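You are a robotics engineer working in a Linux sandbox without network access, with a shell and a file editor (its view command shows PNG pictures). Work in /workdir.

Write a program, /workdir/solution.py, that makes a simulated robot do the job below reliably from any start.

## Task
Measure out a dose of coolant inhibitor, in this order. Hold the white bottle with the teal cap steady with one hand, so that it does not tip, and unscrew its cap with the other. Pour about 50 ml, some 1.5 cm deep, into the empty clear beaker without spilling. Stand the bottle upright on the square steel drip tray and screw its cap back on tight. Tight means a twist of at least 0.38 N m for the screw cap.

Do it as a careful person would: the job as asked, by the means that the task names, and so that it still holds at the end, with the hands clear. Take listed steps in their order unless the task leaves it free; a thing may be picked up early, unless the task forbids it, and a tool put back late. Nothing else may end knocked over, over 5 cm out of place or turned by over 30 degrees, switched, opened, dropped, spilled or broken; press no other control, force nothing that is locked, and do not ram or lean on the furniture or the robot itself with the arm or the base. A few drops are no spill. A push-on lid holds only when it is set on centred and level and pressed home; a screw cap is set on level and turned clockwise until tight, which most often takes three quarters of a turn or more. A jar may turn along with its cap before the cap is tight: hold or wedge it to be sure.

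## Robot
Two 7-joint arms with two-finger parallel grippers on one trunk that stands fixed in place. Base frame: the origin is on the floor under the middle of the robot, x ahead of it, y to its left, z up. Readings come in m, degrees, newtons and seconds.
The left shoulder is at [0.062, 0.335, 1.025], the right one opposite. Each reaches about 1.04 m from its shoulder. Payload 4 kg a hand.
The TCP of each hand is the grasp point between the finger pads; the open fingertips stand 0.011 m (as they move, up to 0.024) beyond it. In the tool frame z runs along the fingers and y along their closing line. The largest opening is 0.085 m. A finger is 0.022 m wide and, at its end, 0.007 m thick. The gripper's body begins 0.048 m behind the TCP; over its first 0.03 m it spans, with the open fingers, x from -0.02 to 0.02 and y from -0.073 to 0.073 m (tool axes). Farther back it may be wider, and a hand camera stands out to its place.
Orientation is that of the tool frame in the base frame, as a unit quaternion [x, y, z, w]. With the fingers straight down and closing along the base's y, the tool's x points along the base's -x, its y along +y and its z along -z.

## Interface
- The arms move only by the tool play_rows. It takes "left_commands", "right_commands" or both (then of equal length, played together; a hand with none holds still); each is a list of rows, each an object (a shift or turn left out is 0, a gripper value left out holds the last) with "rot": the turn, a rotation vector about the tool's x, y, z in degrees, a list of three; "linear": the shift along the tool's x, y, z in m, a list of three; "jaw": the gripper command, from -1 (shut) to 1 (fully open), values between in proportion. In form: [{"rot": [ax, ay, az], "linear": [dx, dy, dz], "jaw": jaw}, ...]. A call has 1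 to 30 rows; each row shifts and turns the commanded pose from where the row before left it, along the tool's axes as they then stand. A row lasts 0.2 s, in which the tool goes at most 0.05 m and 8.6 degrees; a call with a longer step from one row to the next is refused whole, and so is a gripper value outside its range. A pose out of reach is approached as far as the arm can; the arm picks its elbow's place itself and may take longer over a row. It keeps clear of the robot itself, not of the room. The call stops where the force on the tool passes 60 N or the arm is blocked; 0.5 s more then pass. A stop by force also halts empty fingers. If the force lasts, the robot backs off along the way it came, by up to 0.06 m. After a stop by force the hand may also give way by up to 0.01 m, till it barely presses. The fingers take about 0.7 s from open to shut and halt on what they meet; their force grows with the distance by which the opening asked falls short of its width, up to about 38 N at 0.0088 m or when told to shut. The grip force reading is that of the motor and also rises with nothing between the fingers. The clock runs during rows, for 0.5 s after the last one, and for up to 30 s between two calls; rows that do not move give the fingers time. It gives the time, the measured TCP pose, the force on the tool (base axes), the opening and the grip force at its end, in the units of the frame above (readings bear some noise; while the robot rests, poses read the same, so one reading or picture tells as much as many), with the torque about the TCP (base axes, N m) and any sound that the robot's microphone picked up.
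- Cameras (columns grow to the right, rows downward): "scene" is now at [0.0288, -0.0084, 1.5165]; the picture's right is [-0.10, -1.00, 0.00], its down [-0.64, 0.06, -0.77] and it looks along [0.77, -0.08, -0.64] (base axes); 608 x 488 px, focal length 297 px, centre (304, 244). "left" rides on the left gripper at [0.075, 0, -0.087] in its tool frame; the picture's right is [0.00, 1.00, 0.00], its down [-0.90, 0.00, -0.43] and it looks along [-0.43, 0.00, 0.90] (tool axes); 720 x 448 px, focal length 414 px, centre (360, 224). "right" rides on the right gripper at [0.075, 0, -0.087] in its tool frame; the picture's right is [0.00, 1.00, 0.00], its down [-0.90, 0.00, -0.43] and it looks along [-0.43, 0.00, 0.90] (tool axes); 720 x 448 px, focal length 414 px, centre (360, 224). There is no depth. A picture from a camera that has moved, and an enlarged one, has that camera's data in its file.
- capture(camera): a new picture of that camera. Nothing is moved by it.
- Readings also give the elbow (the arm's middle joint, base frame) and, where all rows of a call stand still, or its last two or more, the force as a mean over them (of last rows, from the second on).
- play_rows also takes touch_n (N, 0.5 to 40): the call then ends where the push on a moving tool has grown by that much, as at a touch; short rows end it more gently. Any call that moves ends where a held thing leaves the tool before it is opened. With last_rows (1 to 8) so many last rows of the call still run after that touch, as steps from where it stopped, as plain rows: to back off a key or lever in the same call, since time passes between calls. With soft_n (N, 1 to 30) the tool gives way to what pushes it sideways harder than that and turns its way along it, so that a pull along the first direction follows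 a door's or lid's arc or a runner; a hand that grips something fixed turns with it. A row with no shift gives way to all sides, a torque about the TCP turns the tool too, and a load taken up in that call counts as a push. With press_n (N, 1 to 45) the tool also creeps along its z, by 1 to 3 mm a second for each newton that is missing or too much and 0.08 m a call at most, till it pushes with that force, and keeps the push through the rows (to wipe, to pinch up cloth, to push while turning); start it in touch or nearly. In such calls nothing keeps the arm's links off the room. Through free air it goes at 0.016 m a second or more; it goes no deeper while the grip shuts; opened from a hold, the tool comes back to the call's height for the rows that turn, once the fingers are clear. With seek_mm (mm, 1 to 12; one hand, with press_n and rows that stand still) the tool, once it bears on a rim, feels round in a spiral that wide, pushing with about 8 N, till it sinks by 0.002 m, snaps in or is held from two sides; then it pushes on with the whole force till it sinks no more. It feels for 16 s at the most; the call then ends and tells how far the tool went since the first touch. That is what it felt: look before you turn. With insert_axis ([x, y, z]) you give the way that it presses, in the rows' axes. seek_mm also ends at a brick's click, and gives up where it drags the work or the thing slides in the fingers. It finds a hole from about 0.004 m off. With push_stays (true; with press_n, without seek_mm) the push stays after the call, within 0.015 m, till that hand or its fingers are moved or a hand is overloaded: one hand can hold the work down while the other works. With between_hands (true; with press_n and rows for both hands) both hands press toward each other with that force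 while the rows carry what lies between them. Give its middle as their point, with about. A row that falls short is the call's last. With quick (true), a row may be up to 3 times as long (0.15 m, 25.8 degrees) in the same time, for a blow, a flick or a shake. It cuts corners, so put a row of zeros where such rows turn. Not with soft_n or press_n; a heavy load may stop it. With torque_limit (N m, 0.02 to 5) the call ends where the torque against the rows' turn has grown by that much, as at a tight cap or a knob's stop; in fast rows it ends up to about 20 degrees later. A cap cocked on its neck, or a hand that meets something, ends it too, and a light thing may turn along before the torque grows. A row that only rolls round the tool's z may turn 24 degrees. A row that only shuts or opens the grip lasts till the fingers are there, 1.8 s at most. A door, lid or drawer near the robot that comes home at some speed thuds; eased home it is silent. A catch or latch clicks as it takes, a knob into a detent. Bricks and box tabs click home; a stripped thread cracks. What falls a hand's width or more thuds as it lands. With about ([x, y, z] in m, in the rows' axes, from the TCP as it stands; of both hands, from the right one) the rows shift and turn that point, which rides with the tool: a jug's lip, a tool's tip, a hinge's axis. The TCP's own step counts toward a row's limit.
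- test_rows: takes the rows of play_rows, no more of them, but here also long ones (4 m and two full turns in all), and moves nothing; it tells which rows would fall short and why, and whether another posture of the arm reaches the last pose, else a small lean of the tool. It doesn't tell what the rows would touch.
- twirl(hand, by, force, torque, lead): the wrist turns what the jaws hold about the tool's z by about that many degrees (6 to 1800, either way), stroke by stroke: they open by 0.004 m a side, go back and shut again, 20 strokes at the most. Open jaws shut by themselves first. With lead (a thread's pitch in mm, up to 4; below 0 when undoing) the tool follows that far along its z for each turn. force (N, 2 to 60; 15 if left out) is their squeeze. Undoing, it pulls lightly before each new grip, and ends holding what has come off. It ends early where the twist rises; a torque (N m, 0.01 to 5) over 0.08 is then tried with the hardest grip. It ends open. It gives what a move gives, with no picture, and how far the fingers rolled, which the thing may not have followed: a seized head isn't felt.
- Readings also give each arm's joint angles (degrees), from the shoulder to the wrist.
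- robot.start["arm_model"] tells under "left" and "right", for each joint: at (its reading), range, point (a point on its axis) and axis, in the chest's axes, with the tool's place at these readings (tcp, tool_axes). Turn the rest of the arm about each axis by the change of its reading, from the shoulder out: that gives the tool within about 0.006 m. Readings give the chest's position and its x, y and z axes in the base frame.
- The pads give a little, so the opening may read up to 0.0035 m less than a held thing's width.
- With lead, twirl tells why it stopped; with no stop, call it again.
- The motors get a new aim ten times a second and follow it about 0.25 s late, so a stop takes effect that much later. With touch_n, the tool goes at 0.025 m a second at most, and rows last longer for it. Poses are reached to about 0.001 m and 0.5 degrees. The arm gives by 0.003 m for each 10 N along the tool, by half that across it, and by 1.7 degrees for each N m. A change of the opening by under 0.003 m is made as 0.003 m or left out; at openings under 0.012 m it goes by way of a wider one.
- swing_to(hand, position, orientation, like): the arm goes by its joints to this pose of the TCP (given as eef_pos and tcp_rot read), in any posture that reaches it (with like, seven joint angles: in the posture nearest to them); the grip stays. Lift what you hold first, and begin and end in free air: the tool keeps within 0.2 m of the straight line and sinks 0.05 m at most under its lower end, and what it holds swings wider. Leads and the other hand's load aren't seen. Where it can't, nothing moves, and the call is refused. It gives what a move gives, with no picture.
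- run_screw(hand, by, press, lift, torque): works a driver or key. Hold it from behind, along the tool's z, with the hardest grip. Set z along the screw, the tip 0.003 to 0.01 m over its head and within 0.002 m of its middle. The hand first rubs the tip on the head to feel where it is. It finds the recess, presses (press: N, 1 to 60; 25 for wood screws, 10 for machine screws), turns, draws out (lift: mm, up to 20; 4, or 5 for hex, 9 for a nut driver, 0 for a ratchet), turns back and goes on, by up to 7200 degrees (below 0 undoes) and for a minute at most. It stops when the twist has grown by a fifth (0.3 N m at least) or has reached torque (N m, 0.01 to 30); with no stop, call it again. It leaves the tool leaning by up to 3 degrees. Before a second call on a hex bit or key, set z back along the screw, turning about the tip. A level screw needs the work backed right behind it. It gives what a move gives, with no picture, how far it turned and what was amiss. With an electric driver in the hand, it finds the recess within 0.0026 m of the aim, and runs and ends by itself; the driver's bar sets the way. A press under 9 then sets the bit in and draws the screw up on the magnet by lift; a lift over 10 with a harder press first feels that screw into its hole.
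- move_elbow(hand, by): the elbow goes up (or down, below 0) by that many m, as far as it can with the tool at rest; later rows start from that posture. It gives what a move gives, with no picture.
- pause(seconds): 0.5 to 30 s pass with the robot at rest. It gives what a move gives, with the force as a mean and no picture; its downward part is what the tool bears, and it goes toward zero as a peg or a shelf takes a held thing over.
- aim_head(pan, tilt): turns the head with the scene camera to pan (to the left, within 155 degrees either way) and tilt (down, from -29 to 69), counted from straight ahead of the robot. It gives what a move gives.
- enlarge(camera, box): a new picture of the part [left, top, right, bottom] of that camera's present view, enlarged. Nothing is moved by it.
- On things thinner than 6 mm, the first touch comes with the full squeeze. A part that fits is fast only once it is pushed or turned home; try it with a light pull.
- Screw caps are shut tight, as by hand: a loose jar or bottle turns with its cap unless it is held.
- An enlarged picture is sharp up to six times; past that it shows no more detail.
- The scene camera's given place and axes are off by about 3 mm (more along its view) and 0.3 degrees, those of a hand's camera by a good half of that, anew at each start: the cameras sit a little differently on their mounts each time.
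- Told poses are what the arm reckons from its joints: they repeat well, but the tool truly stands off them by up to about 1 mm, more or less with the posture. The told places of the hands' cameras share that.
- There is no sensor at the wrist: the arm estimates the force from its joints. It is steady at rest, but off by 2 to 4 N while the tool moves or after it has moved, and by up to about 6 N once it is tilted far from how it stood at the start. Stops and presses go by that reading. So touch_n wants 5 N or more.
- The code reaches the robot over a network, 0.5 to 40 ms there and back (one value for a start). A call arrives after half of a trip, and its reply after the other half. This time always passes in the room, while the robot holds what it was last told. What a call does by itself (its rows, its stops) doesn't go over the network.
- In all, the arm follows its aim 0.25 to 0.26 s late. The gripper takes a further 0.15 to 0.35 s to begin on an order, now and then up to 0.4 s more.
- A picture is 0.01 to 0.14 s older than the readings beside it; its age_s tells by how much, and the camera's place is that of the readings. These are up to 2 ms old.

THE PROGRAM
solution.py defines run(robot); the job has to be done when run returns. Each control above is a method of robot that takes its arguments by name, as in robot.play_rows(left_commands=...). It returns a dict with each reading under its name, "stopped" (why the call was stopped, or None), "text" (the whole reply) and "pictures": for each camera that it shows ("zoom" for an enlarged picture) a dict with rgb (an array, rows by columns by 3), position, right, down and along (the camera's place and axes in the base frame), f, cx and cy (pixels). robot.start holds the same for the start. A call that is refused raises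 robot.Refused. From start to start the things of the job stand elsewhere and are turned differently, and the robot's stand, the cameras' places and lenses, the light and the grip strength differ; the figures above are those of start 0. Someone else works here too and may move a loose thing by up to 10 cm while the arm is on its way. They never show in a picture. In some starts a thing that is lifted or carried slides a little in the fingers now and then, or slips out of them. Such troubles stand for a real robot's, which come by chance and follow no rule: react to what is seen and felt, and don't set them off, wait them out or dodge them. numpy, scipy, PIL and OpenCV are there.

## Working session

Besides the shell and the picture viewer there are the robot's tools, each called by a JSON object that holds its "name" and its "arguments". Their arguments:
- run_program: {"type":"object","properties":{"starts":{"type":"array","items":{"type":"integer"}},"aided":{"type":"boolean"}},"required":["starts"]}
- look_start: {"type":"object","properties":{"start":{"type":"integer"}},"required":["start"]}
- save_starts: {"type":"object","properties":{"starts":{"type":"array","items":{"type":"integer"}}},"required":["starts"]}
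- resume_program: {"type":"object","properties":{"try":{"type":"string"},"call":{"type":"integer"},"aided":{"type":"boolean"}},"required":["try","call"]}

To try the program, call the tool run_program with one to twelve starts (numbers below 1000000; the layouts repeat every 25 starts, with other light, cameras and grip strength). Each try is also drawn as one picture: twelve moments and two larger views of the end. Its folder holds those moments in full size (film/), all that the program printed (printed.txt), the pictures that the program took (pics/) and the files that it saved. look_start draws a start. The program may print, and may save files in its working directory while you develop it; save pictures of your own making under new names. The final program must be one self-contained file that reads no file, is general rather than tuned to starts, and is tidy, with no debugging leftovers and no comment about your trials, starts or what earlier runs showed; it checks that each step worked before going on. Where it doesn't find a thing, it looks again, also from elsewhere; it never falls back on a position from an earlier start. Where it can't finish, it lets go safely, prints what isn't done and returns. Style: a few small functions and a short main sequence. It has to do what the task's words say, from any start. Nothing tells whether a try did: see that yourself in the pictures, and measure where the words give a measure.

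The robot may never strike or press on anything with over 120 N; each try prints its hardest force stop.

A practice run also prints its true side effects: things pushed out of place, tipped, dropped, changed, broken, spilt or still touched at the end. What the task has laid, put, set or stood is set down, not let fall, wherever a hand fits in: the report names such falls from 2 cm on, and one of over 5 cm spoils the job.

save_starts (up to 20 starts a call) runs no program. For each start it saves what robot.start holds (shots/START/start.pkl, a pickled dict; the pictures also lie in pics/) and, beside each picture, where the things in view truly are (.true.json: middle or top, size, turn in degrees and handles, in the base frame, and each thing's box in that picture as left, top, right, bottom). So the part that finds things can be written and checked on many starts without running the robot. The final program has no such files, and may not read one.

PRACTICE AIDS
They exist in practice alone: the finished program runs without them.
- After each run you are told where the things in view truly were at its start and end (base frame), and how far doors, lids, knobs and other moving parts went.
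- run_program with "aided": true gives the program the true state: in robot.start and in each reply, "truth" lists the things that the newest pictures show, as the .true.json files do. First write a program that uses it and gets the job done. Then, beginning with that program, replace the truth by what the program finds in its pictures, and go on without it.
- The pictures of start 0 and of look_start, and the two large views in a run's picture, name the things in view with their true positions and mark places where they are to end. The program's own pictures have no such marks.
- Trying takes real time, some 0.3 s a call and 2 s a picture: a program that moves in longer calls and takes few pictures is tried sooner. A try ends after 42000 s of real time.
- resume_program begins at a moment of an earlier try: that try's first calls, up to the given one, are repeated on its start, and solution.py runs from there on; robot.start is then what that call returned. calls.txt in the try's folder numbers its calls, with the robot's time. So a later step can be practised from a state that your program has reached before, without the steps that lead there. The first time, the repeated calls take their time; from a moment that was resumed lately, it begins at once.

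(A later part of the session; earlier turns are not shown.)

```bash
cd /workdir && python sm.py 020 && cat runs/020_start57/log.txt | head -100; cat runs/020_start57/printed.txt
```

```text
== 020_start50 1626s: #26 fit_beaker q-0.03; #36 slide 6.1 slide [-0.3, -0.6, -5.4] lean -2.1 tilt 2; #38 lower right dz 0.8; #70 slide 21.7 slide [5.1, -0.6, -21.4] lean -1.3 tilt 1; #71 lower right dz 0.4; #74 fit_beaker q0.59; #78 fit_bottle q0.66; #88 slide 11.8 slide [3.1, -0.4, -11.6] lean -0.9 tilt 1; #90 slide 14.2 slide [4.1, -0.9, -14.0] lean -2.0 tilt 1; #92 slide 16.8 slide [4.0, -0.4, -16.7] lean -2.7 tilt 1; #94 lower right dz 0.4; #97 fit_beaker q0.59; #101 fit_bottle q0.65; #111 slide 0.5 slide [-0.3, 0.4, 0.1] lean 0.0 tilt 0; az0; #155 slide 2.1 slide [0.9, 1.3, 1.5] lean -0.4 tilt 77; #189 The dose stands 16.5 mm deep.; #197 slide 0.3 slide [-0.0, -0.1, 0.2] lean -0.2 tilt 0; #199 lower right dz 1.4; #210 lower left dz 1.2; #211 feel_cap_on True [0.2, 0.5, 1.2] cap-b [0.0, 0.0, 3.0] tilt 0/0
     strokes | -1 -0 -0 | 96 96 76 6  depth 85.4@74.6:2.8 86.6@75.8:7.2 88.0@77.0:11.5 88.0@77.0:13.2 40.0@80.4:16.5
== 020_start52 1486s: #13 fit_bottle q0.66; az0; #59 slide 1.9 slide [-1.6, 0.9, 1.5] lean 0.7 tilt 40; #129 The dose stands 16.0 mm deep.; #140 lower right dz 2.3; #151 lower left dz 2.1; #152 feel_cap_on True [0.4, -1.5, 2.1] cap-b [0.0, 0.0, 3.0] tilt 0/0
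     strokes | -0 -0 0 | 96 96 82 3  depth 85.2@06.9:2.8 87.0@08.2:9.3 87.0@08.2:10.2 87.0@08.2:12.5 87.0@08.2:14.0 39.9@13.8:16.0
== 020_start54 1699s: #54 slide 4.6 slide [1.5, 0.5, -4.4] lean -2.1 tilt 1; az14; #67 fit_held_bottle q0.63; #142 The dose stands 18.0 mm deep.; #148 slide 11.1 slide [4.9, -0.3, -10.6] lean -5.9 tilt 4; #152 lower right dz 1.7; #163 lower left dz 1.2; #164 feel_cap_on True [0.6, 0.7, 1.2] cap-b [1.0, 0.0, 3.0] tilt 0/0
     strokes | 0 0 0 | 96 96 74 9 3  depth 85.3@03.3:0.0 86.7@04.5:5.8 87.7@05.8:9.0 87.7@05.8:9.2 87.7@05.8:10.8 87.7@05.8:12.0 87.7@05.8:10.8 89.4@08.9:16.0 40.4@11.8:18.0
== 020_start55 1589s: #26 fit_beaker q0.15; #37 lower right dz -0.3; az0; #80 slide 1.5 slide [2.7, 0.3, 0.1] lean -1.1 tilt 40; #147 The dose stands 16.5 mm deep.; #158 lower right dz 1.4; #170 lower left dz 14.6; #172 feel_cap_on True [4.5, 2.5, 3.5] cap-b [0.0, 0.0, 5.0] tilt 7/0
     strokes | -1 -0 -1 | 96 97 79 3  depth 85.4@29.0:6.7 86.7@30.2:6.7 87.7@31.4:12.0 87.7@31.4:13.2 40.3@34.8:16.5
== 020_start56 1630s: #21 slide 11.6 slide [1.6, -0.3, -11.6] lean -0.4 tilt 0; #26 fit_beaker q-0.03; #33 slide 21.8 slide [3.1, -0.6, -21.6] lean -3.4 tilt 2; #37 lower right dz -0.1; #69 slide 0.3 slide [-0.1, -0.2, 0.2] lean 0.0 tilt 0; #76 slide 2.4 slide [1.2, 0.7, -2.2] lean -1.4 tilt 1; az0; #153 The dose stands 15.5 mm deep.; #155 slide 8.8 slide [-0.8, 0.6, -7.6] lean -3.0 tilt 2; #163 lower right dz 1.3; #175 lower left dz 11.6; #177 feel_cap_on True [-1.3, -2.1, 1.3] cap-b [0.0, 0.0, 5.0] tilt 5/0
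     strokes | 0 0 0 | 96 96 69 10 2  depth 83.5@26.5:0.0 84.5@27.8:1.0 85.8@29.0:6.0 87.4@30.2:9.8 87.4@30.2:11.8 87.4@30.2:14.8 39.8@33.9:15.5
== 020_start57 301s: #33 lower right dz 0.5; #63 ! play_rows None [('left hand out of reach, approached as far as the arm can', 'row 4 (row 4: joint 4 at its end (1 is at the shoulder); short by 0.00; #63 Trouble: the left hand did not arrive (out of reach).; #63 Not done: unscrew the cap, pour the dose, stand the bottle on the tray, screw the cap on tight.; #69 lower left dz 0.6; #70 feel_cap_on True [-0.8, 0.1, 0.6] cap-b [0.0, 0.0, 3.0] tilt 0/0; #96 ! play_rows None [('left hand out of reach, approached as far as the arm can', 'row 4 (row 4: joint 4 at its end (1 is at the shoulder); short by 0.01; #96 Trouble: the left hand did not arrive (out of reach).
     strokes | -0 0 -0 | 96 96 86 2  depth 
== 020_start58 1607s: #26 fit_beaker q-0.01; #37 lower right dz 0.7; #77 slide 8.9 slide [1.9, 0.9, -8.3] lean -3.9 tilt 4; az10; #155 The dose stands 19.5 mm deep.; #161 slide 13.7 slide [2.1, 0.4, -12.7] lean -5.5 tilt 2; #165 lower right dz 1.7; #176 lower left dz 1.2; #177 feel_cap_on True [0.0, -0.5, 1.2] cap-b [1.0, 0.0, 3.0] tilt 0/0
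     strokes | -0 -0 0 | 96 96 80 1  depth 89.5@29.5:0.0 90.4@30.7:10.0 92.0@31.9:15.2 92.0@31.9:16.2 40.3@35.7:19.5
== 020_start59 1682s: #34 lower right dz 1.4; az0; #156 The dose stands 16.0 mm deep.; #166 lower right dz 1.4; #178 lower left dz 2.5; #179 feel_cap_on True [-0.3, 1.1, 2.5] cap-b [0.0, 0.0, 3.0] tilt 0/0
     strokes | -0 -1 -0 | 96 96 65 10 5  depth 85.3@21.9:0.0 86.7@23.2:5.2 88.2@24.6:9.5 88.2@24.6:11.2 88.2@24.6:11.8 88.2@24.6:12.5 88.2@24.6:14.8 40.2@29.9:16.0
== 020_start60 1547s: #28 fit_beaker q0.53; #36 lower right dz -0.9; az0; #79 slide 1.6 slide [1.0, 0.5, 0.4] lean 0.4 tilt 40; #146 The dose stands 17.0 mm deep.; #157 lower right dz 1.7; #168 lower left dz 0.8; #169 feel_cap_on True [0.3, -1.3, 0.8] cap-b [0.0, 0.0, 3.0] tilt 0/0
     strokes | -0 -0 -0 | 96 96 81 2  depth 85.6@22.5:0.0 86.4@23.9:7.8 88.0@25.2:13.3 88.0@25.2:14.2 40.2@28.7:17.0
== 020_start61 1741s: #27 fit_beaker q-0.00; #38 lower right dz -0.1; az12; #108 slide 2.0 slide [-1.9, 0.3, 0.2] lean 0.0 tilt 73; #156 The dose stands 16.0 mm deep.; #158 slide 4.8 slide [-3.0, -0.1, 1.2] lean -1.4 tilt 1; #164 slide 7.2 slide [-1.1, 0.0, -3.3] lean -4.5 tilt 3; #166 lower right dz 1.6; #178 lower left dz 12.9; #180 feel_cap_on True [-1.3, -1.7, 3.4] cap-b [-1.0, 0.0, 3.0] tilt 0/0
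     strokes | -1 -1 -1 | 96 96 80 2  depth 87.5@35.7:1.5 88.6@37.0:6.2 90.0@38.4:7.0 91.2@39.7:11.8 91.2@39.7:13.8 40.2@43.3:16.0
== 020_start62 1675s: #33 lower right dz 0.8; az18; #79 slide 7.2 slide [2.7, 0.3, -6.9] lean -3.8 tilt 44; #159 The dose stands 18.0 mm deep.; #165 slide 16.9 slide [1.9, 0.3, -15.7] lean -6.1 tilt 3; #169 lower right dz 1.0; #181 lower left dz 1.7; #182 feel_cap_on True [-0.8, -0.8, 1.7] cap-b [0.0, 0.0, 3.0] tilt 0/0
     strokes | -1 -0 -0 | 96 96 81 2  depth 87.1@20.4:0.0 88.9@21.6:2.0 89.7@22.8:9.2 89.7@22.8:10.0 89.7@22.8:12.2 89.7@22.8:10.8 91.5@25.4:14.0 40.1@28.5:18.0
== 020_start63 1761s: #45 slide 17.8 slide [2.8, -0.0, -17.7] lean -1.1 tilt 1; #46 lower right dz 0.8; #49 fit_beaker q-0.21; #65 slide 26.6 slide [4.7, 0.0, -26.3] lean -0.9 tilt 1; #66 lower right dz 0.4; #69 fit_beaker q-0.10; #85 slide 0.9 slide [1.1, -0.1, 0.1] lean -0.2 tilt 0; az11; #96 slide 6.5 slide [3.4, 1.0, -6.2] lean -3.8 tilt 40; #176 The dose stands 17.5 mm deep.; #186 lower right dz 1.6; #198 lower left dz 10.9; #200 feel_cap_on True [-3.2, -2.3, 0.6] cap-b [-1.0, -1.0, 4.0] tilt 1/1
     strokes | 0 -0 0 | 96 96 79 1  depth 85.2@53.8:0.0 86.7@55.1:4.5 87.9@56.4:7.8 87.9@56.4:10.8 87.9@56.4:12.5 87.9@56.4:11.8 89.3@59.1:14.2 40.2@62.1:17.5
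[   0   0.0 #0] == look round
[  23  16.6 #5] fit_tray [705.0, 169.0, 867.0] q0.75 moved  err 
[  23  16.6 #5] == take hold of the bottle
[  24  16.6 #6] fit_beaker [765.0, -23.0, 860.0] q0.94 moved  err [-2.2, 1.1, 0.0]
[  26  16.6 #7] fit_bottle [658.0, -142.0, 860.0] q0.88 moved  err [-2.3, 1.2, 0.0]
[  26  16.6 #8] way_in 35
[  31  20.7 #10] fit_bottle [662.0, -143.0, 860.0] q0.91 moved [4.1, -1.1, 0.0] err [1.8, 0.0, 0.0]
[  34  22.5 #12] fit_bottle [662.0, -143.0, 860.0] q0.83 moved [-0.1, 0.3, 0.0] err [1.7, 0.3, 0.0]
[  36  23.6 #14] fit_bottle [661.0, -143.0, 860.0] q0.96 moved [-0.2, -0.5, 0.0] err [1.5, -0.2, 0.0]
[  38  24.8 #16] fit_bottle [662.0, -143.0, 860.0] q0.92 moved [0.2, 0.1, 0.0] err [1.7, -0.1, 0.0]
[  41  26.5 #18] close_in True r [661.1, -143.1, 860.5] az35.1 F[3.0, -1.8, 0.5] T[-0.12, 0.02, 0.58] w0.0664 q[-16, 55, -25, 124, 33, -65, 15]
[  41  26.5 #18] == bring it in reach of both hands
[  55  31.9 #25] fit_beaker [765.0, -23.0, 860.0] q0.94 moved [0.2, 0.1, 0.0] err [-2.0, 1.2, 0.0]
[  56  31.9 #27] way_in 35
[  71  39.3 #33]    ! play_rows stopped in row 10 (right hand): the force on the tool changed by as much as was asked; the commanded pose now  []
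[  71  39.3 #33] lower right dz 0.5
[  77  41.2 #36] fit_bottle [662.0, -100.0, 860.0] q0.90 moved [1.6, 0.0, 0.0] err [1.6, 0.0, 0.0]
[  82  43.1 #38] close_in True r [659.6, -100.5, 860.1] az34.9 F[1.1, -0.5, 0.8] T[-0.13, -0.07, 0.32] w0.0664 q[-9, 54, -25, 123, 25, -66, 16]
[  82  43.1 #38] == unscrew the cap
[  82  43.1 #39] stroke_ends [-84.  12.]
[  97  50.8 #42] fit_cap [663.0, -100.0, 865.0] q0.84 moved [2.9, 0.1, 5.1] err [1.5, -0.4, 5.1]
[ 105  53.9 #44] fit_cap [660.0, -101.0, 864.0] q0.88 moved [0.3, -0.8, 4.3] err [-0.1, -1.3, 4.3]
[ 105  53.9 #44] sight_cap [660.9, -99.7, 860.0] camerr [3.6, 1.1, -3.3]
[ 120  60.2 #48] twist l [660.4, -99.3, 862.3] az12.4 F[0.1, -0.6, 0.3] T[0.16, 0.1, 0.15] w0.0464 q[47, 52, 5, 36, 22, 77, -59] | R F[3.1, -0.1, 0.5] T[0.03, -0.2, 0.52]
          cap-b [0.0, 0.0, 2.0] yaw 9.0/-86.0 tilt 0/0 bz 0.86
[ 142  70.0 #53] twist l [660.6, -98.4, 862.2] az11.9 F[2.6, 0.1, 1.2] T[0.34, 0.37, 0.06] w0.0468 q[47, 51, 5, 36, 21, 77, -59] | R F[1.5, 1.1, 0.0] T[-0.11, -0.29, 0.37]
          cap-b [1.0, 0.0, 3.0] yaw 105.0/-86.0 tilt 0/0 bz 0.86
[ 164  79.2 #58] twist l [660.2, -98.9, 864.3] az12.2 F[-0.7, -0.1, 2.6] T[-0.08, 0.07, 0.1] w0.0468 q[48, 51, 7, 36, 20, 77, -58] | R F[3.5, 2.4, 0.2] T[0.13, 0.0, 0.32]
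          cap-b [0.0, 1.0, 4.0] yaw -159.0/-86.0 tilt 0/0 bz 0.86
[ 172  82.5 #60] pull_cap True
[ 175  83.4 #62] fit_cap [603.0, -111.0, 895.0] q0.83 moved [1.2, 0.2, -0.6] err [1.0, 0.9, 0.3]
[ 175  83.4 #62] fit_neck [662.0, -99.0, 860.0] q0.96 moved [1.5, 0.9, 0.0] err [1.4, 1.2, 0.0]
[ 178  85.3 #63]    ! play_rows None [('left hand out of reach, approached as far as the arm can', 'row 4 (row 4: joint 4 at its end (1 is at the shoulder); short by 0.006 m and 0.0 degrees)')]
[ 178  85.3 #63] Trouble: the left hand did not arrive (out of reach).
[ 178  85.3 #63] Not done: unscrew the cap, pour the dose, stand the bottle on the tray, screw the cap on tight.
[ 179  85.3 #64] stroke_ends [-84.  12.]
[ 187  89.1 #67] fit_cap [601.0, -114.0, 897.0] q0.83 moved [0.3, -0.2, 0.2] err [0.7, 0.1, 0.7]
[ 187  89.1 #67] fit_neck [662.0, -99.0, 860.0] q0.96 moved [2.2, 1.3, 0.0] err [0.9, 0.7, 0.0]
[ 196  93.6 #69]    ! play_rows stopped in row 10 (left hand): the force on the tool changed by as much as was asked; the commanded pose now l []
[ 196  93.6 #69] lower left dz 0.6
[ 197  93.6 #70] feel_cap_on True [-0.8, 0.1, 0.6] cap-b [0.0, 0.0, 3.0] yaw -159.0/-87.0 tilt 0/0 bz 0.86
[ 201  95.8 #73] fit_cap [661.0, -100.0, 864.0] q0.85 moved [-0.6, -0.3, 3.8] err [0.3, 0.4, 0.8]
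[ 202  95.8 #74] seat_cap l [660.8, -97.6, 894.9] az11.8 F[0.8, -0.6, -0.2] T[-0.05, 0.03, -0.05] w0.0684 q[47, 52, 5, 28, 21, 83, -56] | R F[1.8, 0.2, -1.0] T[0.11, -0.18, 0.42]
          cap-b [0.0, 0.0, 3.0] yaw -159.0/-87.0 tilt 0/0 bz 0.86
[ 222 104.6 #78] twist l [661.7, -102.0, 861.7] az-83.9 F[-1.0, -1.1, 2.2] T[-0.15, 0.28, 0.0] w0.0468 q[15, 56, -38, 34, 8, 76, 50] | R F[4.7, 1.9, -0.5] T[0.12, -0.32, 0.36]
          cap-b [0.0, 0.0, 2.0] yaw 105.0/-87.0 tilt 0/0 bz 0.86
[ 248 116.5 #83] twist l [660.9, -99.2, 860.7] az-84.0 F[-0.7, -1.9, 2.5] T[0.13, -0.08, -0.02] w0.0468 q[15, 56, -38, 33, 8, 77, 50] | R F[2.5, 0.3, 1.3] T[-0.12, 0.09, 0.32]
          cap-b [0.0, 0.0, 2.0] yaw 9.0/-87.0 tilt 0/0 bz 0.86
[ 276 129.2 #87]    ! play_rows stopped in row 24 (left hand): the torque grew by the amount asked; the commanded pose is now the measured one []
[ 277 129.2 #88] twist l [663.6, -99.4, 859.9] az-74.1 F[1.0, -0.7, 2.9] T[0.22, -0.14, 0.02] w0.0464 q[14, 51, -36, 45, 9, 66, 39] | R F[2.8, 1.6, 0.4] T[-0.08, 0.12, 0.21]
          cap-b [-1.0, 0.0, 1.0] yaw -77.0/-94.0 tilt 1/1 bz 0.86
[ 291 136.0 #92]    ! play_rows stopped in row 3 (left hand): the torque grew by the amount asked; the commanded pose is now the measured one []
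[ 293 136.0 #93] twist l [661.8, -97.8, 860.2] az9.9 F[0.4, 0.4, 0.5] T[0.05, -0.17, -0.09] w0.0468 q[48, 50, 7, 38, 20, 74, -57] | R F[1.5, -1.1, 0.1] T[-0.02, 0.0, 0.72]
          cap-b [-1.0, 0.0, 1.0] yaw -78.0/-96.0 tilt 1/1 bz 0.86
[ 301 140.4 #96]    ! play_rows None [('left hand out of reach, approached as far as the arm can', 'row 4 (row 4: joint 4 at its end (1 is at the shoulder); short by 0.011 m and 0.0 degrees)')]
[ 301 140.4 #96] Trouble: the left hand did not arrive (out of reach).
```

```bash
cd /workdir && wc -l core.py see.py job.py dev.py && cat job.py
```

```text
  150 core.py
  210 see.py
  516 job.py
   91 dev.py
  967 total


# ---------------------------------------------------------------- finding things

FITS = {"bottle": (fit_bottle, 0.6), "beaker": (fit_beaker, 0.4), "tray": (fit_tray, 0.5)}
TILES = [np.array([0.72, y, BENCH]) for y in (0.0, -0.38, 0.38, -0.19, 0.19)]


def glances(rig, near):
    """Pictures to search, each with the middle and the span of its search; the later ones from elsewhere."""
    if near is not None:
        yield rig.close_up(near + 0.06 * UP, 0.2), near, 0.11
        rest_right_arm(rig)
    for tile in TILES:
        yield rig.close_up(tile + 0.06 * UP, 0.22), tile, 0.25
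    for aside in (30, 60):
        rig.go("right", [REST["right"][0] @ frame(turn=aside * UP)])
        picture = rig.picture("right")
        for tile in TILES[:3]:
            yield picture, tile, 0.25


def rest_right_arm(rig):
    foot, azimuth = rig.place("right")
    rig.go("right", [upright(foot, azimuth, lift=max(BENCH + 0.2 - foot[2], 0)), REST["right"][0]], step=0.025)


def locate(rig, name):
    fit, least = FITS[name]
    for picture, middle, span in glances(rig, rig.places.get(name)):
        foot, quality = fit(picture, middle, span)
        if quality > least:
            rig.places[name] = foot
            return foot
    raise Unfinished(f"the {name} was not found")


def lower(rig, hand, foot, azimuth):
    """Go down till the held thing is felt to stand; a touch that comes early has to come twice."""
    height = np.inf
    for _ in range(6):
        rig.move(hand, [upright(foot, azimuth, lift=-0.008)], step=0.003, touch_n=6)
        last, height = height, rig.place(hand)[0][2] - foot[2]
        if height < 0.004 or last - height < 0.003:
            return


# ---------------------------------------------------------------- the bottle

# Stages of the right hand's way: how far back from the bottle's place, and how far above it.
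WAY_IN = [(0.10, 0.16), (0.10, 0.0), (0.05, 0.0), (0.0, 0.0)]
WAY_DOWN = [(0.0, CARRY_LIFT), (0.0, 0.0), (0.08, 0.0)]


def hand_gap(foot, azimuth, beaker):
    """The room that the open hand, coming in at this azimuth, leaves to the beaker."""
    outline = [(0.0, 0.056)] + [(s, 0.076) for s in np.arange(0.04, 0.18, 0.02)] + \
              [(s, 0.05) for s in np.arange(0.2, 0.44, 0.03)]
    return min(apart(foot - s * heading(azimuth), beaker) - r for s, r in outline) - BEAKER_R


def way_in(rig, foot, stages, lowest=-45):
    """An azimuth at which the right hand gets to this foot, clear of the beaker and easy for the arm, or None."""
    easy = bearing(foot[:2] - SHOULDER["right"]) + 15
    gaps = {a: hand_gap(foot, a, rig.places["beaker"]) for a in range(lowest, 91, 5)}
    for azimuth in sorted(gaps, key=lambda a: abs(a - easy) - 3000 * min(gaps[a], 0.025)):
        if gaps[azimuth] > 0.004 and rig.reaches("right", [upright(foot, azimuth, *stage) for stage in stages]):
            return azimuth
    return None


def close_in(rig, foot, azimuth, stages):
    """Come up to the bottle, looking at each stage, and grip it; False if it isn't there."""
    for back, lift in stages:
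        rig.go("right", [upright(foot, azimuth, back, lift)])
        seen, quality = fit_bottle(rig.picture("right"), foot, 0.02)
        if quality < 0.55 or apart(seen, foot) > (0.02 if back else 0.006):
            return False
        foot = seen
    rig.shut("right")
    rig.fresh_grip_look, quality = fit_held_bottle(rig.picture("right"), rig.held("right"))
    rig.places["bottle"] = np.array([*rig.place("right")[0][:2], foot[2]])
    return rig.holds("right", BODY_R) and quality > 0.5


def back_off(rig):
    """Open the right hand and draw it back and up from a standing bottle."""
    rig.release("right")
    foot, azimuth = rig.place("right")
    if foot[2] < BENCH + 0.14:
        back = max(0.08 - apart(foot, rig.places["bottle"]), 0.0)
        rig.go("right", [upright(foot, azimuth, back), upright(foot, azimuth, back, BENCH + 0.16 - foot[2])])


def take_bottle(rig):
    for _ in range(4):
        locate(rig, "beaker")
        foot = locate(rig, "bottle")
        azimuth = way_in(rig, foot, WAY_IN)
        if azimuth is None:
            raise Unfinished("there is no way in to the bottle")
        if close_in(rig, foot, azimuth, WAY_IN):
            return
        back_off(rig)
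    raise Unfinished("the bottle could not be gripped")


def follow_slide(rig):
    """Allow for how the bottle has slid in the fingers, and tell how far (m); infinity if it isn't seen there."""
    unslid = rig.tool("right") @ np.linalg.inv(GRIP["right"])
    look, quality = fit_held_bottle(rig.picture("right"), unslid, bare_neck=rig.holds("left", CAP_R))
    if quality < 0.5 or not rig.holds("right", BODY_R):
        return np.inf
    slide = look @ np.linalg.inv(rig.fresh_grip_look)
    rig.grip["right"] = np.linalg.inv(slide) @ GRIP["right"]
    return np.linalg.norm(slide[:3] @ [0, 0, GRIP_HEIGHT, 1] - GRIP_HEIGHT * UP)


def lift_bottle(rig):
    """Lift the bottle gently clear of everything; where it slips, stand it back and take it anew."""
    for _ in range(4):
        foot, azimuth = rig.place("right")
        for lift, step in ((0.025, 0.005), (0.06, 0.008), (CARRY_LIFT, 0.015)):
            if rig.move("right", [upright(foot, azimuth, lift=lift)], step=step) or follow_slide(rig) > 0.015:
                break
        else:
            return
        if rig.state["right_gripper_width"] > NECK_R:
            lower(rig, "right", foot, azimuth)
        back_off(rig)
        take_bottle(rig)
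    raise Unfinished("the bottle keeps slipping")


def carry(rig, spot, azimuth):
    rig.go("right", [upright(spot, azimuth, lift=CARRY_LIFT)], step=0.02, degrees=6)


def stand_bottle(rig, spot, azimuth):
    """Stand the carried bottle on this spot, let it settle there and hold it anew."""
    carry(rig, spot, azimuth)
    for lift in (0.07, 0.02):
        if follow_slide(rig) == np.inf:
            break
        rig.go("right", [upright(spot, azimuth, lift=lift)], step=0.015)
    lower(rig, "right", spot, azimuth)
    rig.places["bottle"] = spot
    rig.release("right")
    if not close_in(rig, spot, azimuth, WAY_IN[-1:]):
        back_off(rig)
        take_bottle(rig)


def stand_bottle_back(rig):
    foot, azimuth = rig.place("right")
    carry(rig, np.array([*foot[:2], BENCH]), azimuth)
    azimuth = way_in(rig, rig.places["bottle"], WAY_DOWN)
    if azimuth is None:
        raise Unfinished("the bottle's old place is out of reach")
    stand_bottle(rig, rig.places["bottle"], azimuth)


def draw_bottle_near(rig):
    """Where the left hand can't work the cap as the bottle is held, stand it on a bare spot where it can."""
    foot, azimuth = rig.place("right")
    if apart(foot, SHOULDER["left"]) < 0.75 and azimuth > 14:
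        return
    lift_bottle(rig)
    beaker = locate(rig, "beaker")
    for spot in free_spots(rig.picture("scene"), np.array([0.67, 0.03, BENCH])):
        if apart(spot, beaker) > 0.13 and apart(spot, SHOULDER["left"]) < 0.75:
            azimuth = way_in(rig, spot, WAY_DOWN, lowest=15)
            if azimuth is not None:
                return stand_bottle(rig, spot, azimuth)
    raise Unfinished("there is no bare spot in reach of both hands")


def stand_on_tray(rig):
    for _ in range(4):
        tray = rig.places["tray"]
        spot = tray - 0.035 * heading(bearing(tray[:2] - SHOULDER["right"]))
        azimuth = way_in(rig, spot, WAY_DOWN[:2], lowest=10)
        if azimuth is None:
            raise Unfinished("the tray is out of reach")
        follow_slide(rig)
        carry(rig, spot, azimuth)
        if apart(locate(rig, "tray"), tray) < 0.015:
            stand_bottle(rig, spot, azimuth)
            if apart(rig.places["bottle"], tray) < TRAY_HALF - BODY_R:
                return
            lift_bottle(rig)
    raise Unfinished("the bottle does not come to stand on the tray")


# ---------------------------------------------------------------- the cap

def sweep(foot, start, end, pitch=0.0):
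    """Poses that turn the cap about its axis, rising with a thread of this pitch."""
    azimuths = np.linspace(start, end, int(abs(end - start) / 8) + 2)
    return [upright(foot, a, lift=pitch * (a - start) / 360) for a in azimuths]


def stroke_ends(rig, foot):
    """The left hand's azimuths at the ends of a stroke: round its arm's line, short of the other hand."""
    middle = bearing(foot[:2] - SHOULDER["left"])
    for half in (48, 36, 24):
        high = min(middle + half, rig.place("right")[1] - 5)
        ends = high - 2 * half, high
        if rig.reaches("left", [upright(foot, high, lift=0.05), *sweep(foot, *ends[::-1])[::2]]):
            return ends
    raise Unfinished("the cap is out of reach")


def see_cap(rig, foot, azimuth):
    """Look down at the cap on the bottle; its place is told as the foot of a bottle that it would close."""
    rig.go("left", sweep(foot + CAP_LIFT * UP, rig.place("left")[1], azimuth))
    seen, quality = fit_cap(rig.picture("left"), foot, 0.012)
    if quality < 0.4:
        raise Unfinished("the cap is not on the bottle")
    return seen


def sight_cap(rig, foot, low, high):
    """Look at the cap from both ends of the stroke, which tells its place from the camera's own error."""
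    rig.go("left", [upright(foot, high, lift=0.09)])
    first, second = see_cap(rig, foot, high), see_cap(rig, foot, low)
    at_high, at_low = (frame(turn=a * UP)[:3, :3] for a in (high, low))
    error = np.linalg.lstsq(at_high - at_low, first - second, rcond=1e-6)[0]
    error[2] = (first[2] + second[2]) / 2 - foot[2]
    rig.left_camera_error += error @ GRIP["left"][:3, :3]
    return (first + second - (at_high + at_low) @ error) / 2


def grip_cap(rig, cap, azimuth):
    rig.go("left", sweep(cap, rig.place("left")[1], azimuth))
    rig.shut("left")
    if not rig.holds("left", CAP_R):
        raise Unfinished("the fingers missed the cap")


def twist(rig, cap, start, end, **options):
    """Grip the cap and turn it along its thread; tell why it stopped, or None."""
    grip_cap(rig, cap, start)
    poses = sweep(cap, start, end, THREAD_PITCH)
    return rig.move("left", poses[1:], start=poses[0], **options)


def pull_cap(rig, foot, azimuth):
    """Pull lightly at the gripped cap; tell whether it came off and is held above the neck."""
    return not (rig.move("left", [upright(foot, azimuth, lift=0.015)], step=0.0015, touch_n=8)
                or rig.move("left", [upright(foot, azimuth, lift=CAP_LIFT)], step=0.008)) and rig.holds("left", CAP_R)


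def take_cap_off(rig, foot, low, high):
    for turned in np.arange(0, 1100, high - low):
        cap = foot + UP * THREAD_PITCH * turned / 360 if turned < 280 else see_cap(rig, foot, high)
        if twist(rig, cap, low, high):
            raise Unfinished("the cap does not turn")
        if turned + high - low >= 280 and pull_cap(rig, foot, high):
            return
        rig.release("left")
    raise Unfinished("the cap does not come off")


def look_at_neck(rig, foot, azimuth):
    """With the cap held aside, see how it lies in the fingers and where the open neck is."""
    rig.go("left", [upright(foot, azimuth, 0.06, CAP_LIFT)])
    picture = rig.picture("left")
    cap, cap_quality = fit_cap(picture, rig.place("left")[0], 0.012)
    if cap_quality < 0.3 or not rig.holds("left", CAP_R):
        raise Unfinished("the cap has slipped from the fingers")
    rig.grip["left"] = np.linalg.inv(upright(cap, azimuth)) @ rig.tool("left")
    neck, neck_quality = fit_neck(picture, foot, 0.012)
    if neck_quality < 0.4:
        raise Unfinished("the bottle's mouth was not seen")
    return neck


def unscrew(rig):
    low, high = stroke_ends(rig, rig.places["bottle"])
    foot = sight_cap(rig, rig.places["bottle"], low, high)
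    take_cap_off(rig, foot, low, high)
    look_at_neck(rig, foot, high)
    rig.go("left", [upright(foot, high, 0.06, 0.14), REST["left"][0]])


def feel_cap_on(rig, neck, azimuth):
    """Lower the cap onto the neck, feeling round for the way on if it meets the rim; tell whether it sank home."""
    def home():
        return rig.place("left")[0][2] - neck[2] < LOOSE_RISE + 0.004
    rig.go("left", [upright(neck, azimuth, lift=CAP_LIFT), upright(neck, azimuth, lift=0.024)], step=0.015)
    lower(rig, "left", neck + LOOSE_RISE * UP, azimuth)
    if home():
        return True
    down = -rig.tool("left")[2, :3]
    found = rig.call("play_rows", left_commands=[{}] * 5, press_n=8, seek_mm=5, insert_axis=down.tolist())["stopped"]
    return bool(found) and home()


def level_cap(rig, neck, azimuth):
    """Touch the neck's rim with the cap's far edge and with its near one, and allow for the lean that this shows."""
    heights = []
    rig.move("left", [frame(0.018 * UP) @ rig.held("left")], step=0.008)
    for aside in (-0.005, 0.005):
        spot = neck + aside * heading(azimuth)
        rig.go("left", [upright(spot, azimuth, lift=0.026)], step=0.008)
        lower(rig, "left", spot, azimuth)
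        heights.append(rig.place("left")[0][2])
        rig.go("left", [upright(spot, azimuth, lift=CAP_LIFT)], step=0.008)
    lean = np.clip(np.degrees((heights[0] - heights[1]) / 0.027), -10, 10)
    rig.grip["left"] = frame(CAP_TOP * UP, (0, -lean, 0)) @ frame(-CAP_TOP * UP) @ rig.grip["left"]


def seat_cap(rig, foot, azimuth):
    """Set the cap on the neck and see that it lies level there; give the foot under the neck."""
    for _ in range(5):
        neck = look_at_neck(rig, foot, azimuth)
        if not feel_cap_on(rig, neck, azimuth):
            level_cap(rig, neck, azimuth)
            continue
        rig.release("left")
        cap = see_cap(rig, neck, azimuth)
        if cap[2] - neck[2] < LOOSE_RISE + 0.004 and apart(cap, neck) < 0.004:
            return neck
        grip_cap(rig, cap, azimuth)
        if not pull_cap(rig, foot, azimuth):
            rig.release("left")
            return neck
    raise Unfinished("the cap does not go onto the neck")


def run_cap_down(rig, foot, low, high):
    """Turn the cap till a fresh stroke stops at once; False if that comes too soon for a thread, or never."""
    turned = 0.0
    while turned < 800:
        cap = foot + UP * max(LOOSE_RISE - THREAD_PITCH * turned / 360, 0.0)
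        stopped = twist(rig, cap, high, low, degrees=4, torque_limit=FIRM_TORQUE if turned < 400 else LEAST_TORQUE)
        stroke = high - rig.place("left")[1]
        turned += stroke
        rig.release("left")
        if stopped and stroke < 8:
            return turned > 180
    return False


def screw_on(rig):
    foot = rig.places["bottle"]
    low, high = stroke_ends(rig, foot)
    rig.go("left", [upright(foot, high, 0.06, 0.14)])
    for attempt in range(3):
        if attempt:
            take_cap_off(rig, foot, low, high)
        foot = seat_cap(rig, foot, high)
        if run_cap_down(rig, foot, low, high):
            return
    raise Unfinished("the cap does not come tight")


# ---------------------------------------------------------------- pouring

def pouring(beaker, azimuth, tilt):
    """The bottle tilted to the hand's left, its lip over the beaker and as low as the hand allows."""
    above = np.interp(tilt, [0, 30, 50, 60, 70, 80, 90], [0.225, 0.2, 0.13, 0.09, 0.052, 0.022, 0.014])
    lip = beaker + UP * (BEAKER_H + above) - 0.012 * heading(azimuth + 90)
    return upright(lip, azimuth) @ frame(turn=(-tilt, 0, 0)) @ frame((0, -NECK_R, -NECK_TOP))


def tip(rig, beaker, azimuth, start, end):
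    tilts = np.linspace(start, end, int(np.ceil(abs(end - start) / 5)) + 1)[1:]
    rig.go("right", [pouring(beaker, azimuth, tilt) for tilt in tilts])


def pouring_azimuth(rig, beaker):
    """One that is in reach all through the pour and keeps the arm out of the head's view of the beaker."""
    for aside in (0, 10, 20, -5, 30, -10, 40):
        azimuth = max(bearing(beaker) + 22, 0) + aside
        if rig.reaches("right", [pouring(beaker, azimuth, tilt) for tilt in range(0, 101, 10)]):
            return azimuth
    raise Unfinished("the beaker is out of reach")


def see_beaker(rig, beaker, span):
    picture = rig.close_up(beaker + 0.05 * UP, 0.085)
    return picture, *fit_beaker(picture, beaker, span)


def line_up(rig):
    """Bring the bottle over the beaker, tilted short of pouring; give the beaker's foot and the hand's azimuth."""
    for _ in range(4):
        beaker = rig.places["beaker"]
        azimuth = pouring_azimuth(rig, beaker)
        rig.go("right", [pouring(beaker, azimuth, 0)], step=0.02, degrees=6)
        if follow_slide(rig) > 0.025:
            stand_bottle_back(rig)
            lift_bottle(rig)
            continue
        tip(rig, beaker, azimuth, 0, READY_TILT)
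        _, seen, quality = see_beaker(rig, beaker, 0.025)
        if quality > 0.4:
            rig.places["beaker"] = seen
            return seen, azimuth
        tip(rig, beaker, azimuth, READY_TILT, 0)
        locate(rig, "beaker")
    raise Unfinished("the bottle could not be brought over the beaker")


def gauge(rig, beaker, empty):
    """The depth, over a few looks as the liquid sloshes; whether the beaker is wet, and whether it is still there."""
    depths, wet = [], True
    while wet and len(depths) < 4:
        picture, _, quality = see_beaker(rig, beaker, 0.003)
        tint = wall_tint(picture, beaker) - empty
        depths.append(liquid_depth(tint))
        wet = tint[WALL_HEIGHTS > BEAKER_FLOOR].mean() > 0.01
    return np.median(depths), wet, quality > 0.15


def fill(rig, beaker, azimuth, empty):
    """Tip on till a steady stream runs, hold while the level climbs, and tip back as it nears the dose."""
    tilt, levels, rise, wet, there = READY_TILT, [0.0, 0.0], 0.0, False, True
    while there and levels[-1] + 0.7 * rise < DOSE_DEPTH and tilt < 100:
        if not wet:
            follow_slide(rig)
        if levels[-1] < DOSE_DEPTH / 2 or rise < 0.001:
            step = 1.3 if wet else np.interp(tilt, [60, 75], [4, 2])
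            tip(rig, beaker, azimuth, tilt, tilt + step)
            tilt += step
        depth, wet, there = gauge(rig, beaker, empty)
        levels.append(min(depth, levels[-1] + 0.006))
        rise = np.clip(levels[-1] - levels[-3], 0.0, 0.003)
    tip(rig, beaker, azimuth, tilt, READY_TILT)


def pour(rig):
    lift_bottle(rig)
    empty = None
    for _ in range(3):
        beaker, azimuth = line_up(rig)
        if empty is None:
            empty = wall_tint(see_beaker(rig, beaker, 0.003)[0], beaker)
        fill(rig, beaker, azimuth, empty)
        depth, _, there = gauge(rig, beaker, empty)
        tip(rig, beaker, azimuth, READY_TILT, 0)
        if there and depth > LEAST_DEPTH:
            return print(f"The dose stands {1000 * depth:.1f} mm deep.")
    raise Unfinished(f"the dose only came to a depth of {1000 * depth:.1f} mm")


# ---------------------------------------------------------------- the job

def look_round(rig):
    for hand in REST:
        rig.swing_to_rest(hand)
    rig.call("aim_head", pan=0, tilt=40)
    rig.head = rig.picture("scene")
    locate(rig, "tray")


def in_the_air(rig, hand, radius):
    return rig.holds(hand, radius) and np.linalg.norm(rig.place(hand)[0] - rig.places["bottle"]) > 0.015


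def put_bottle_down(rig):
    if in_the_air(rig, "right", BODY_R):
        stand_bottle_back(rig)


def put_cap_back(rig):
    if in_the_air(rig, "left", CAP_R) and rig.holds("right", BODY_R) and not in_the_air(rig, "right", BODY_R):
        screw_on(rig)


def lay_cap_down(rig):
    if in_the_air(rig, "left", CAP_R):
        for spot in free_spots(rig.picture("scene"), np.array([0.6, 0.3, BENCH]))[:1]:
            foot, azimuth = rig.place("left")
            rig.go("left", [upright(foot, azimuth, lift=0.05), upright(spot, 0, lift=0.1), upright(spot, 0, lift=-0.13)])
            lower(rig, "left", spot - CAP_LOW * UP, 0)


def clear_left_hand(rig):
    if not in_the_air(rig, "left", CAP_R):
        rig.release("left")
        foot, azimuth = rig.place("left")
        rig.go("left", [upright(foot, azimuth, lift=max(BENCH + 0.11 - foot[2], 0)), REST["left"][0]])


def clear_right_hand(rig):
    if not in_the_air(rig, "right", BODY_R):
        back_off(rig)
        rest_right_arm(rig)


def attempt(rig, step):
    """Do a step; tell whether it worked."""
    try:
        step(rig)
    except (Unfinished, rig.robot.Refused) as trouble:
        print(f"Trouble: {trouble}.")
        return False
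    return True


STEPS = [("look round", look_round), ("take hold of the bottle", take_bottle),
         ("bring it in reach of both hands", draw_bottle_near), ("unscrew the cap", unscrew),
         ("pour the dose", pour), ("stand the bottle on the tray", stand_on_tray), ("screw the cap on tight", screw_on)]


def run(robot):
    rig = Rig(robot)
    for number, (_, step) in enumerate(STEPS):
        if not attempt(rig, step):
            print(f"Not done: {', '.join(name for name, _ in STEPS[number:])}.")
            break
    for step in (put_bottle_down, put_cap_back, lay_cap_down, clear_left_hand, clear_right_hand):
        attempt(rig, step)
```

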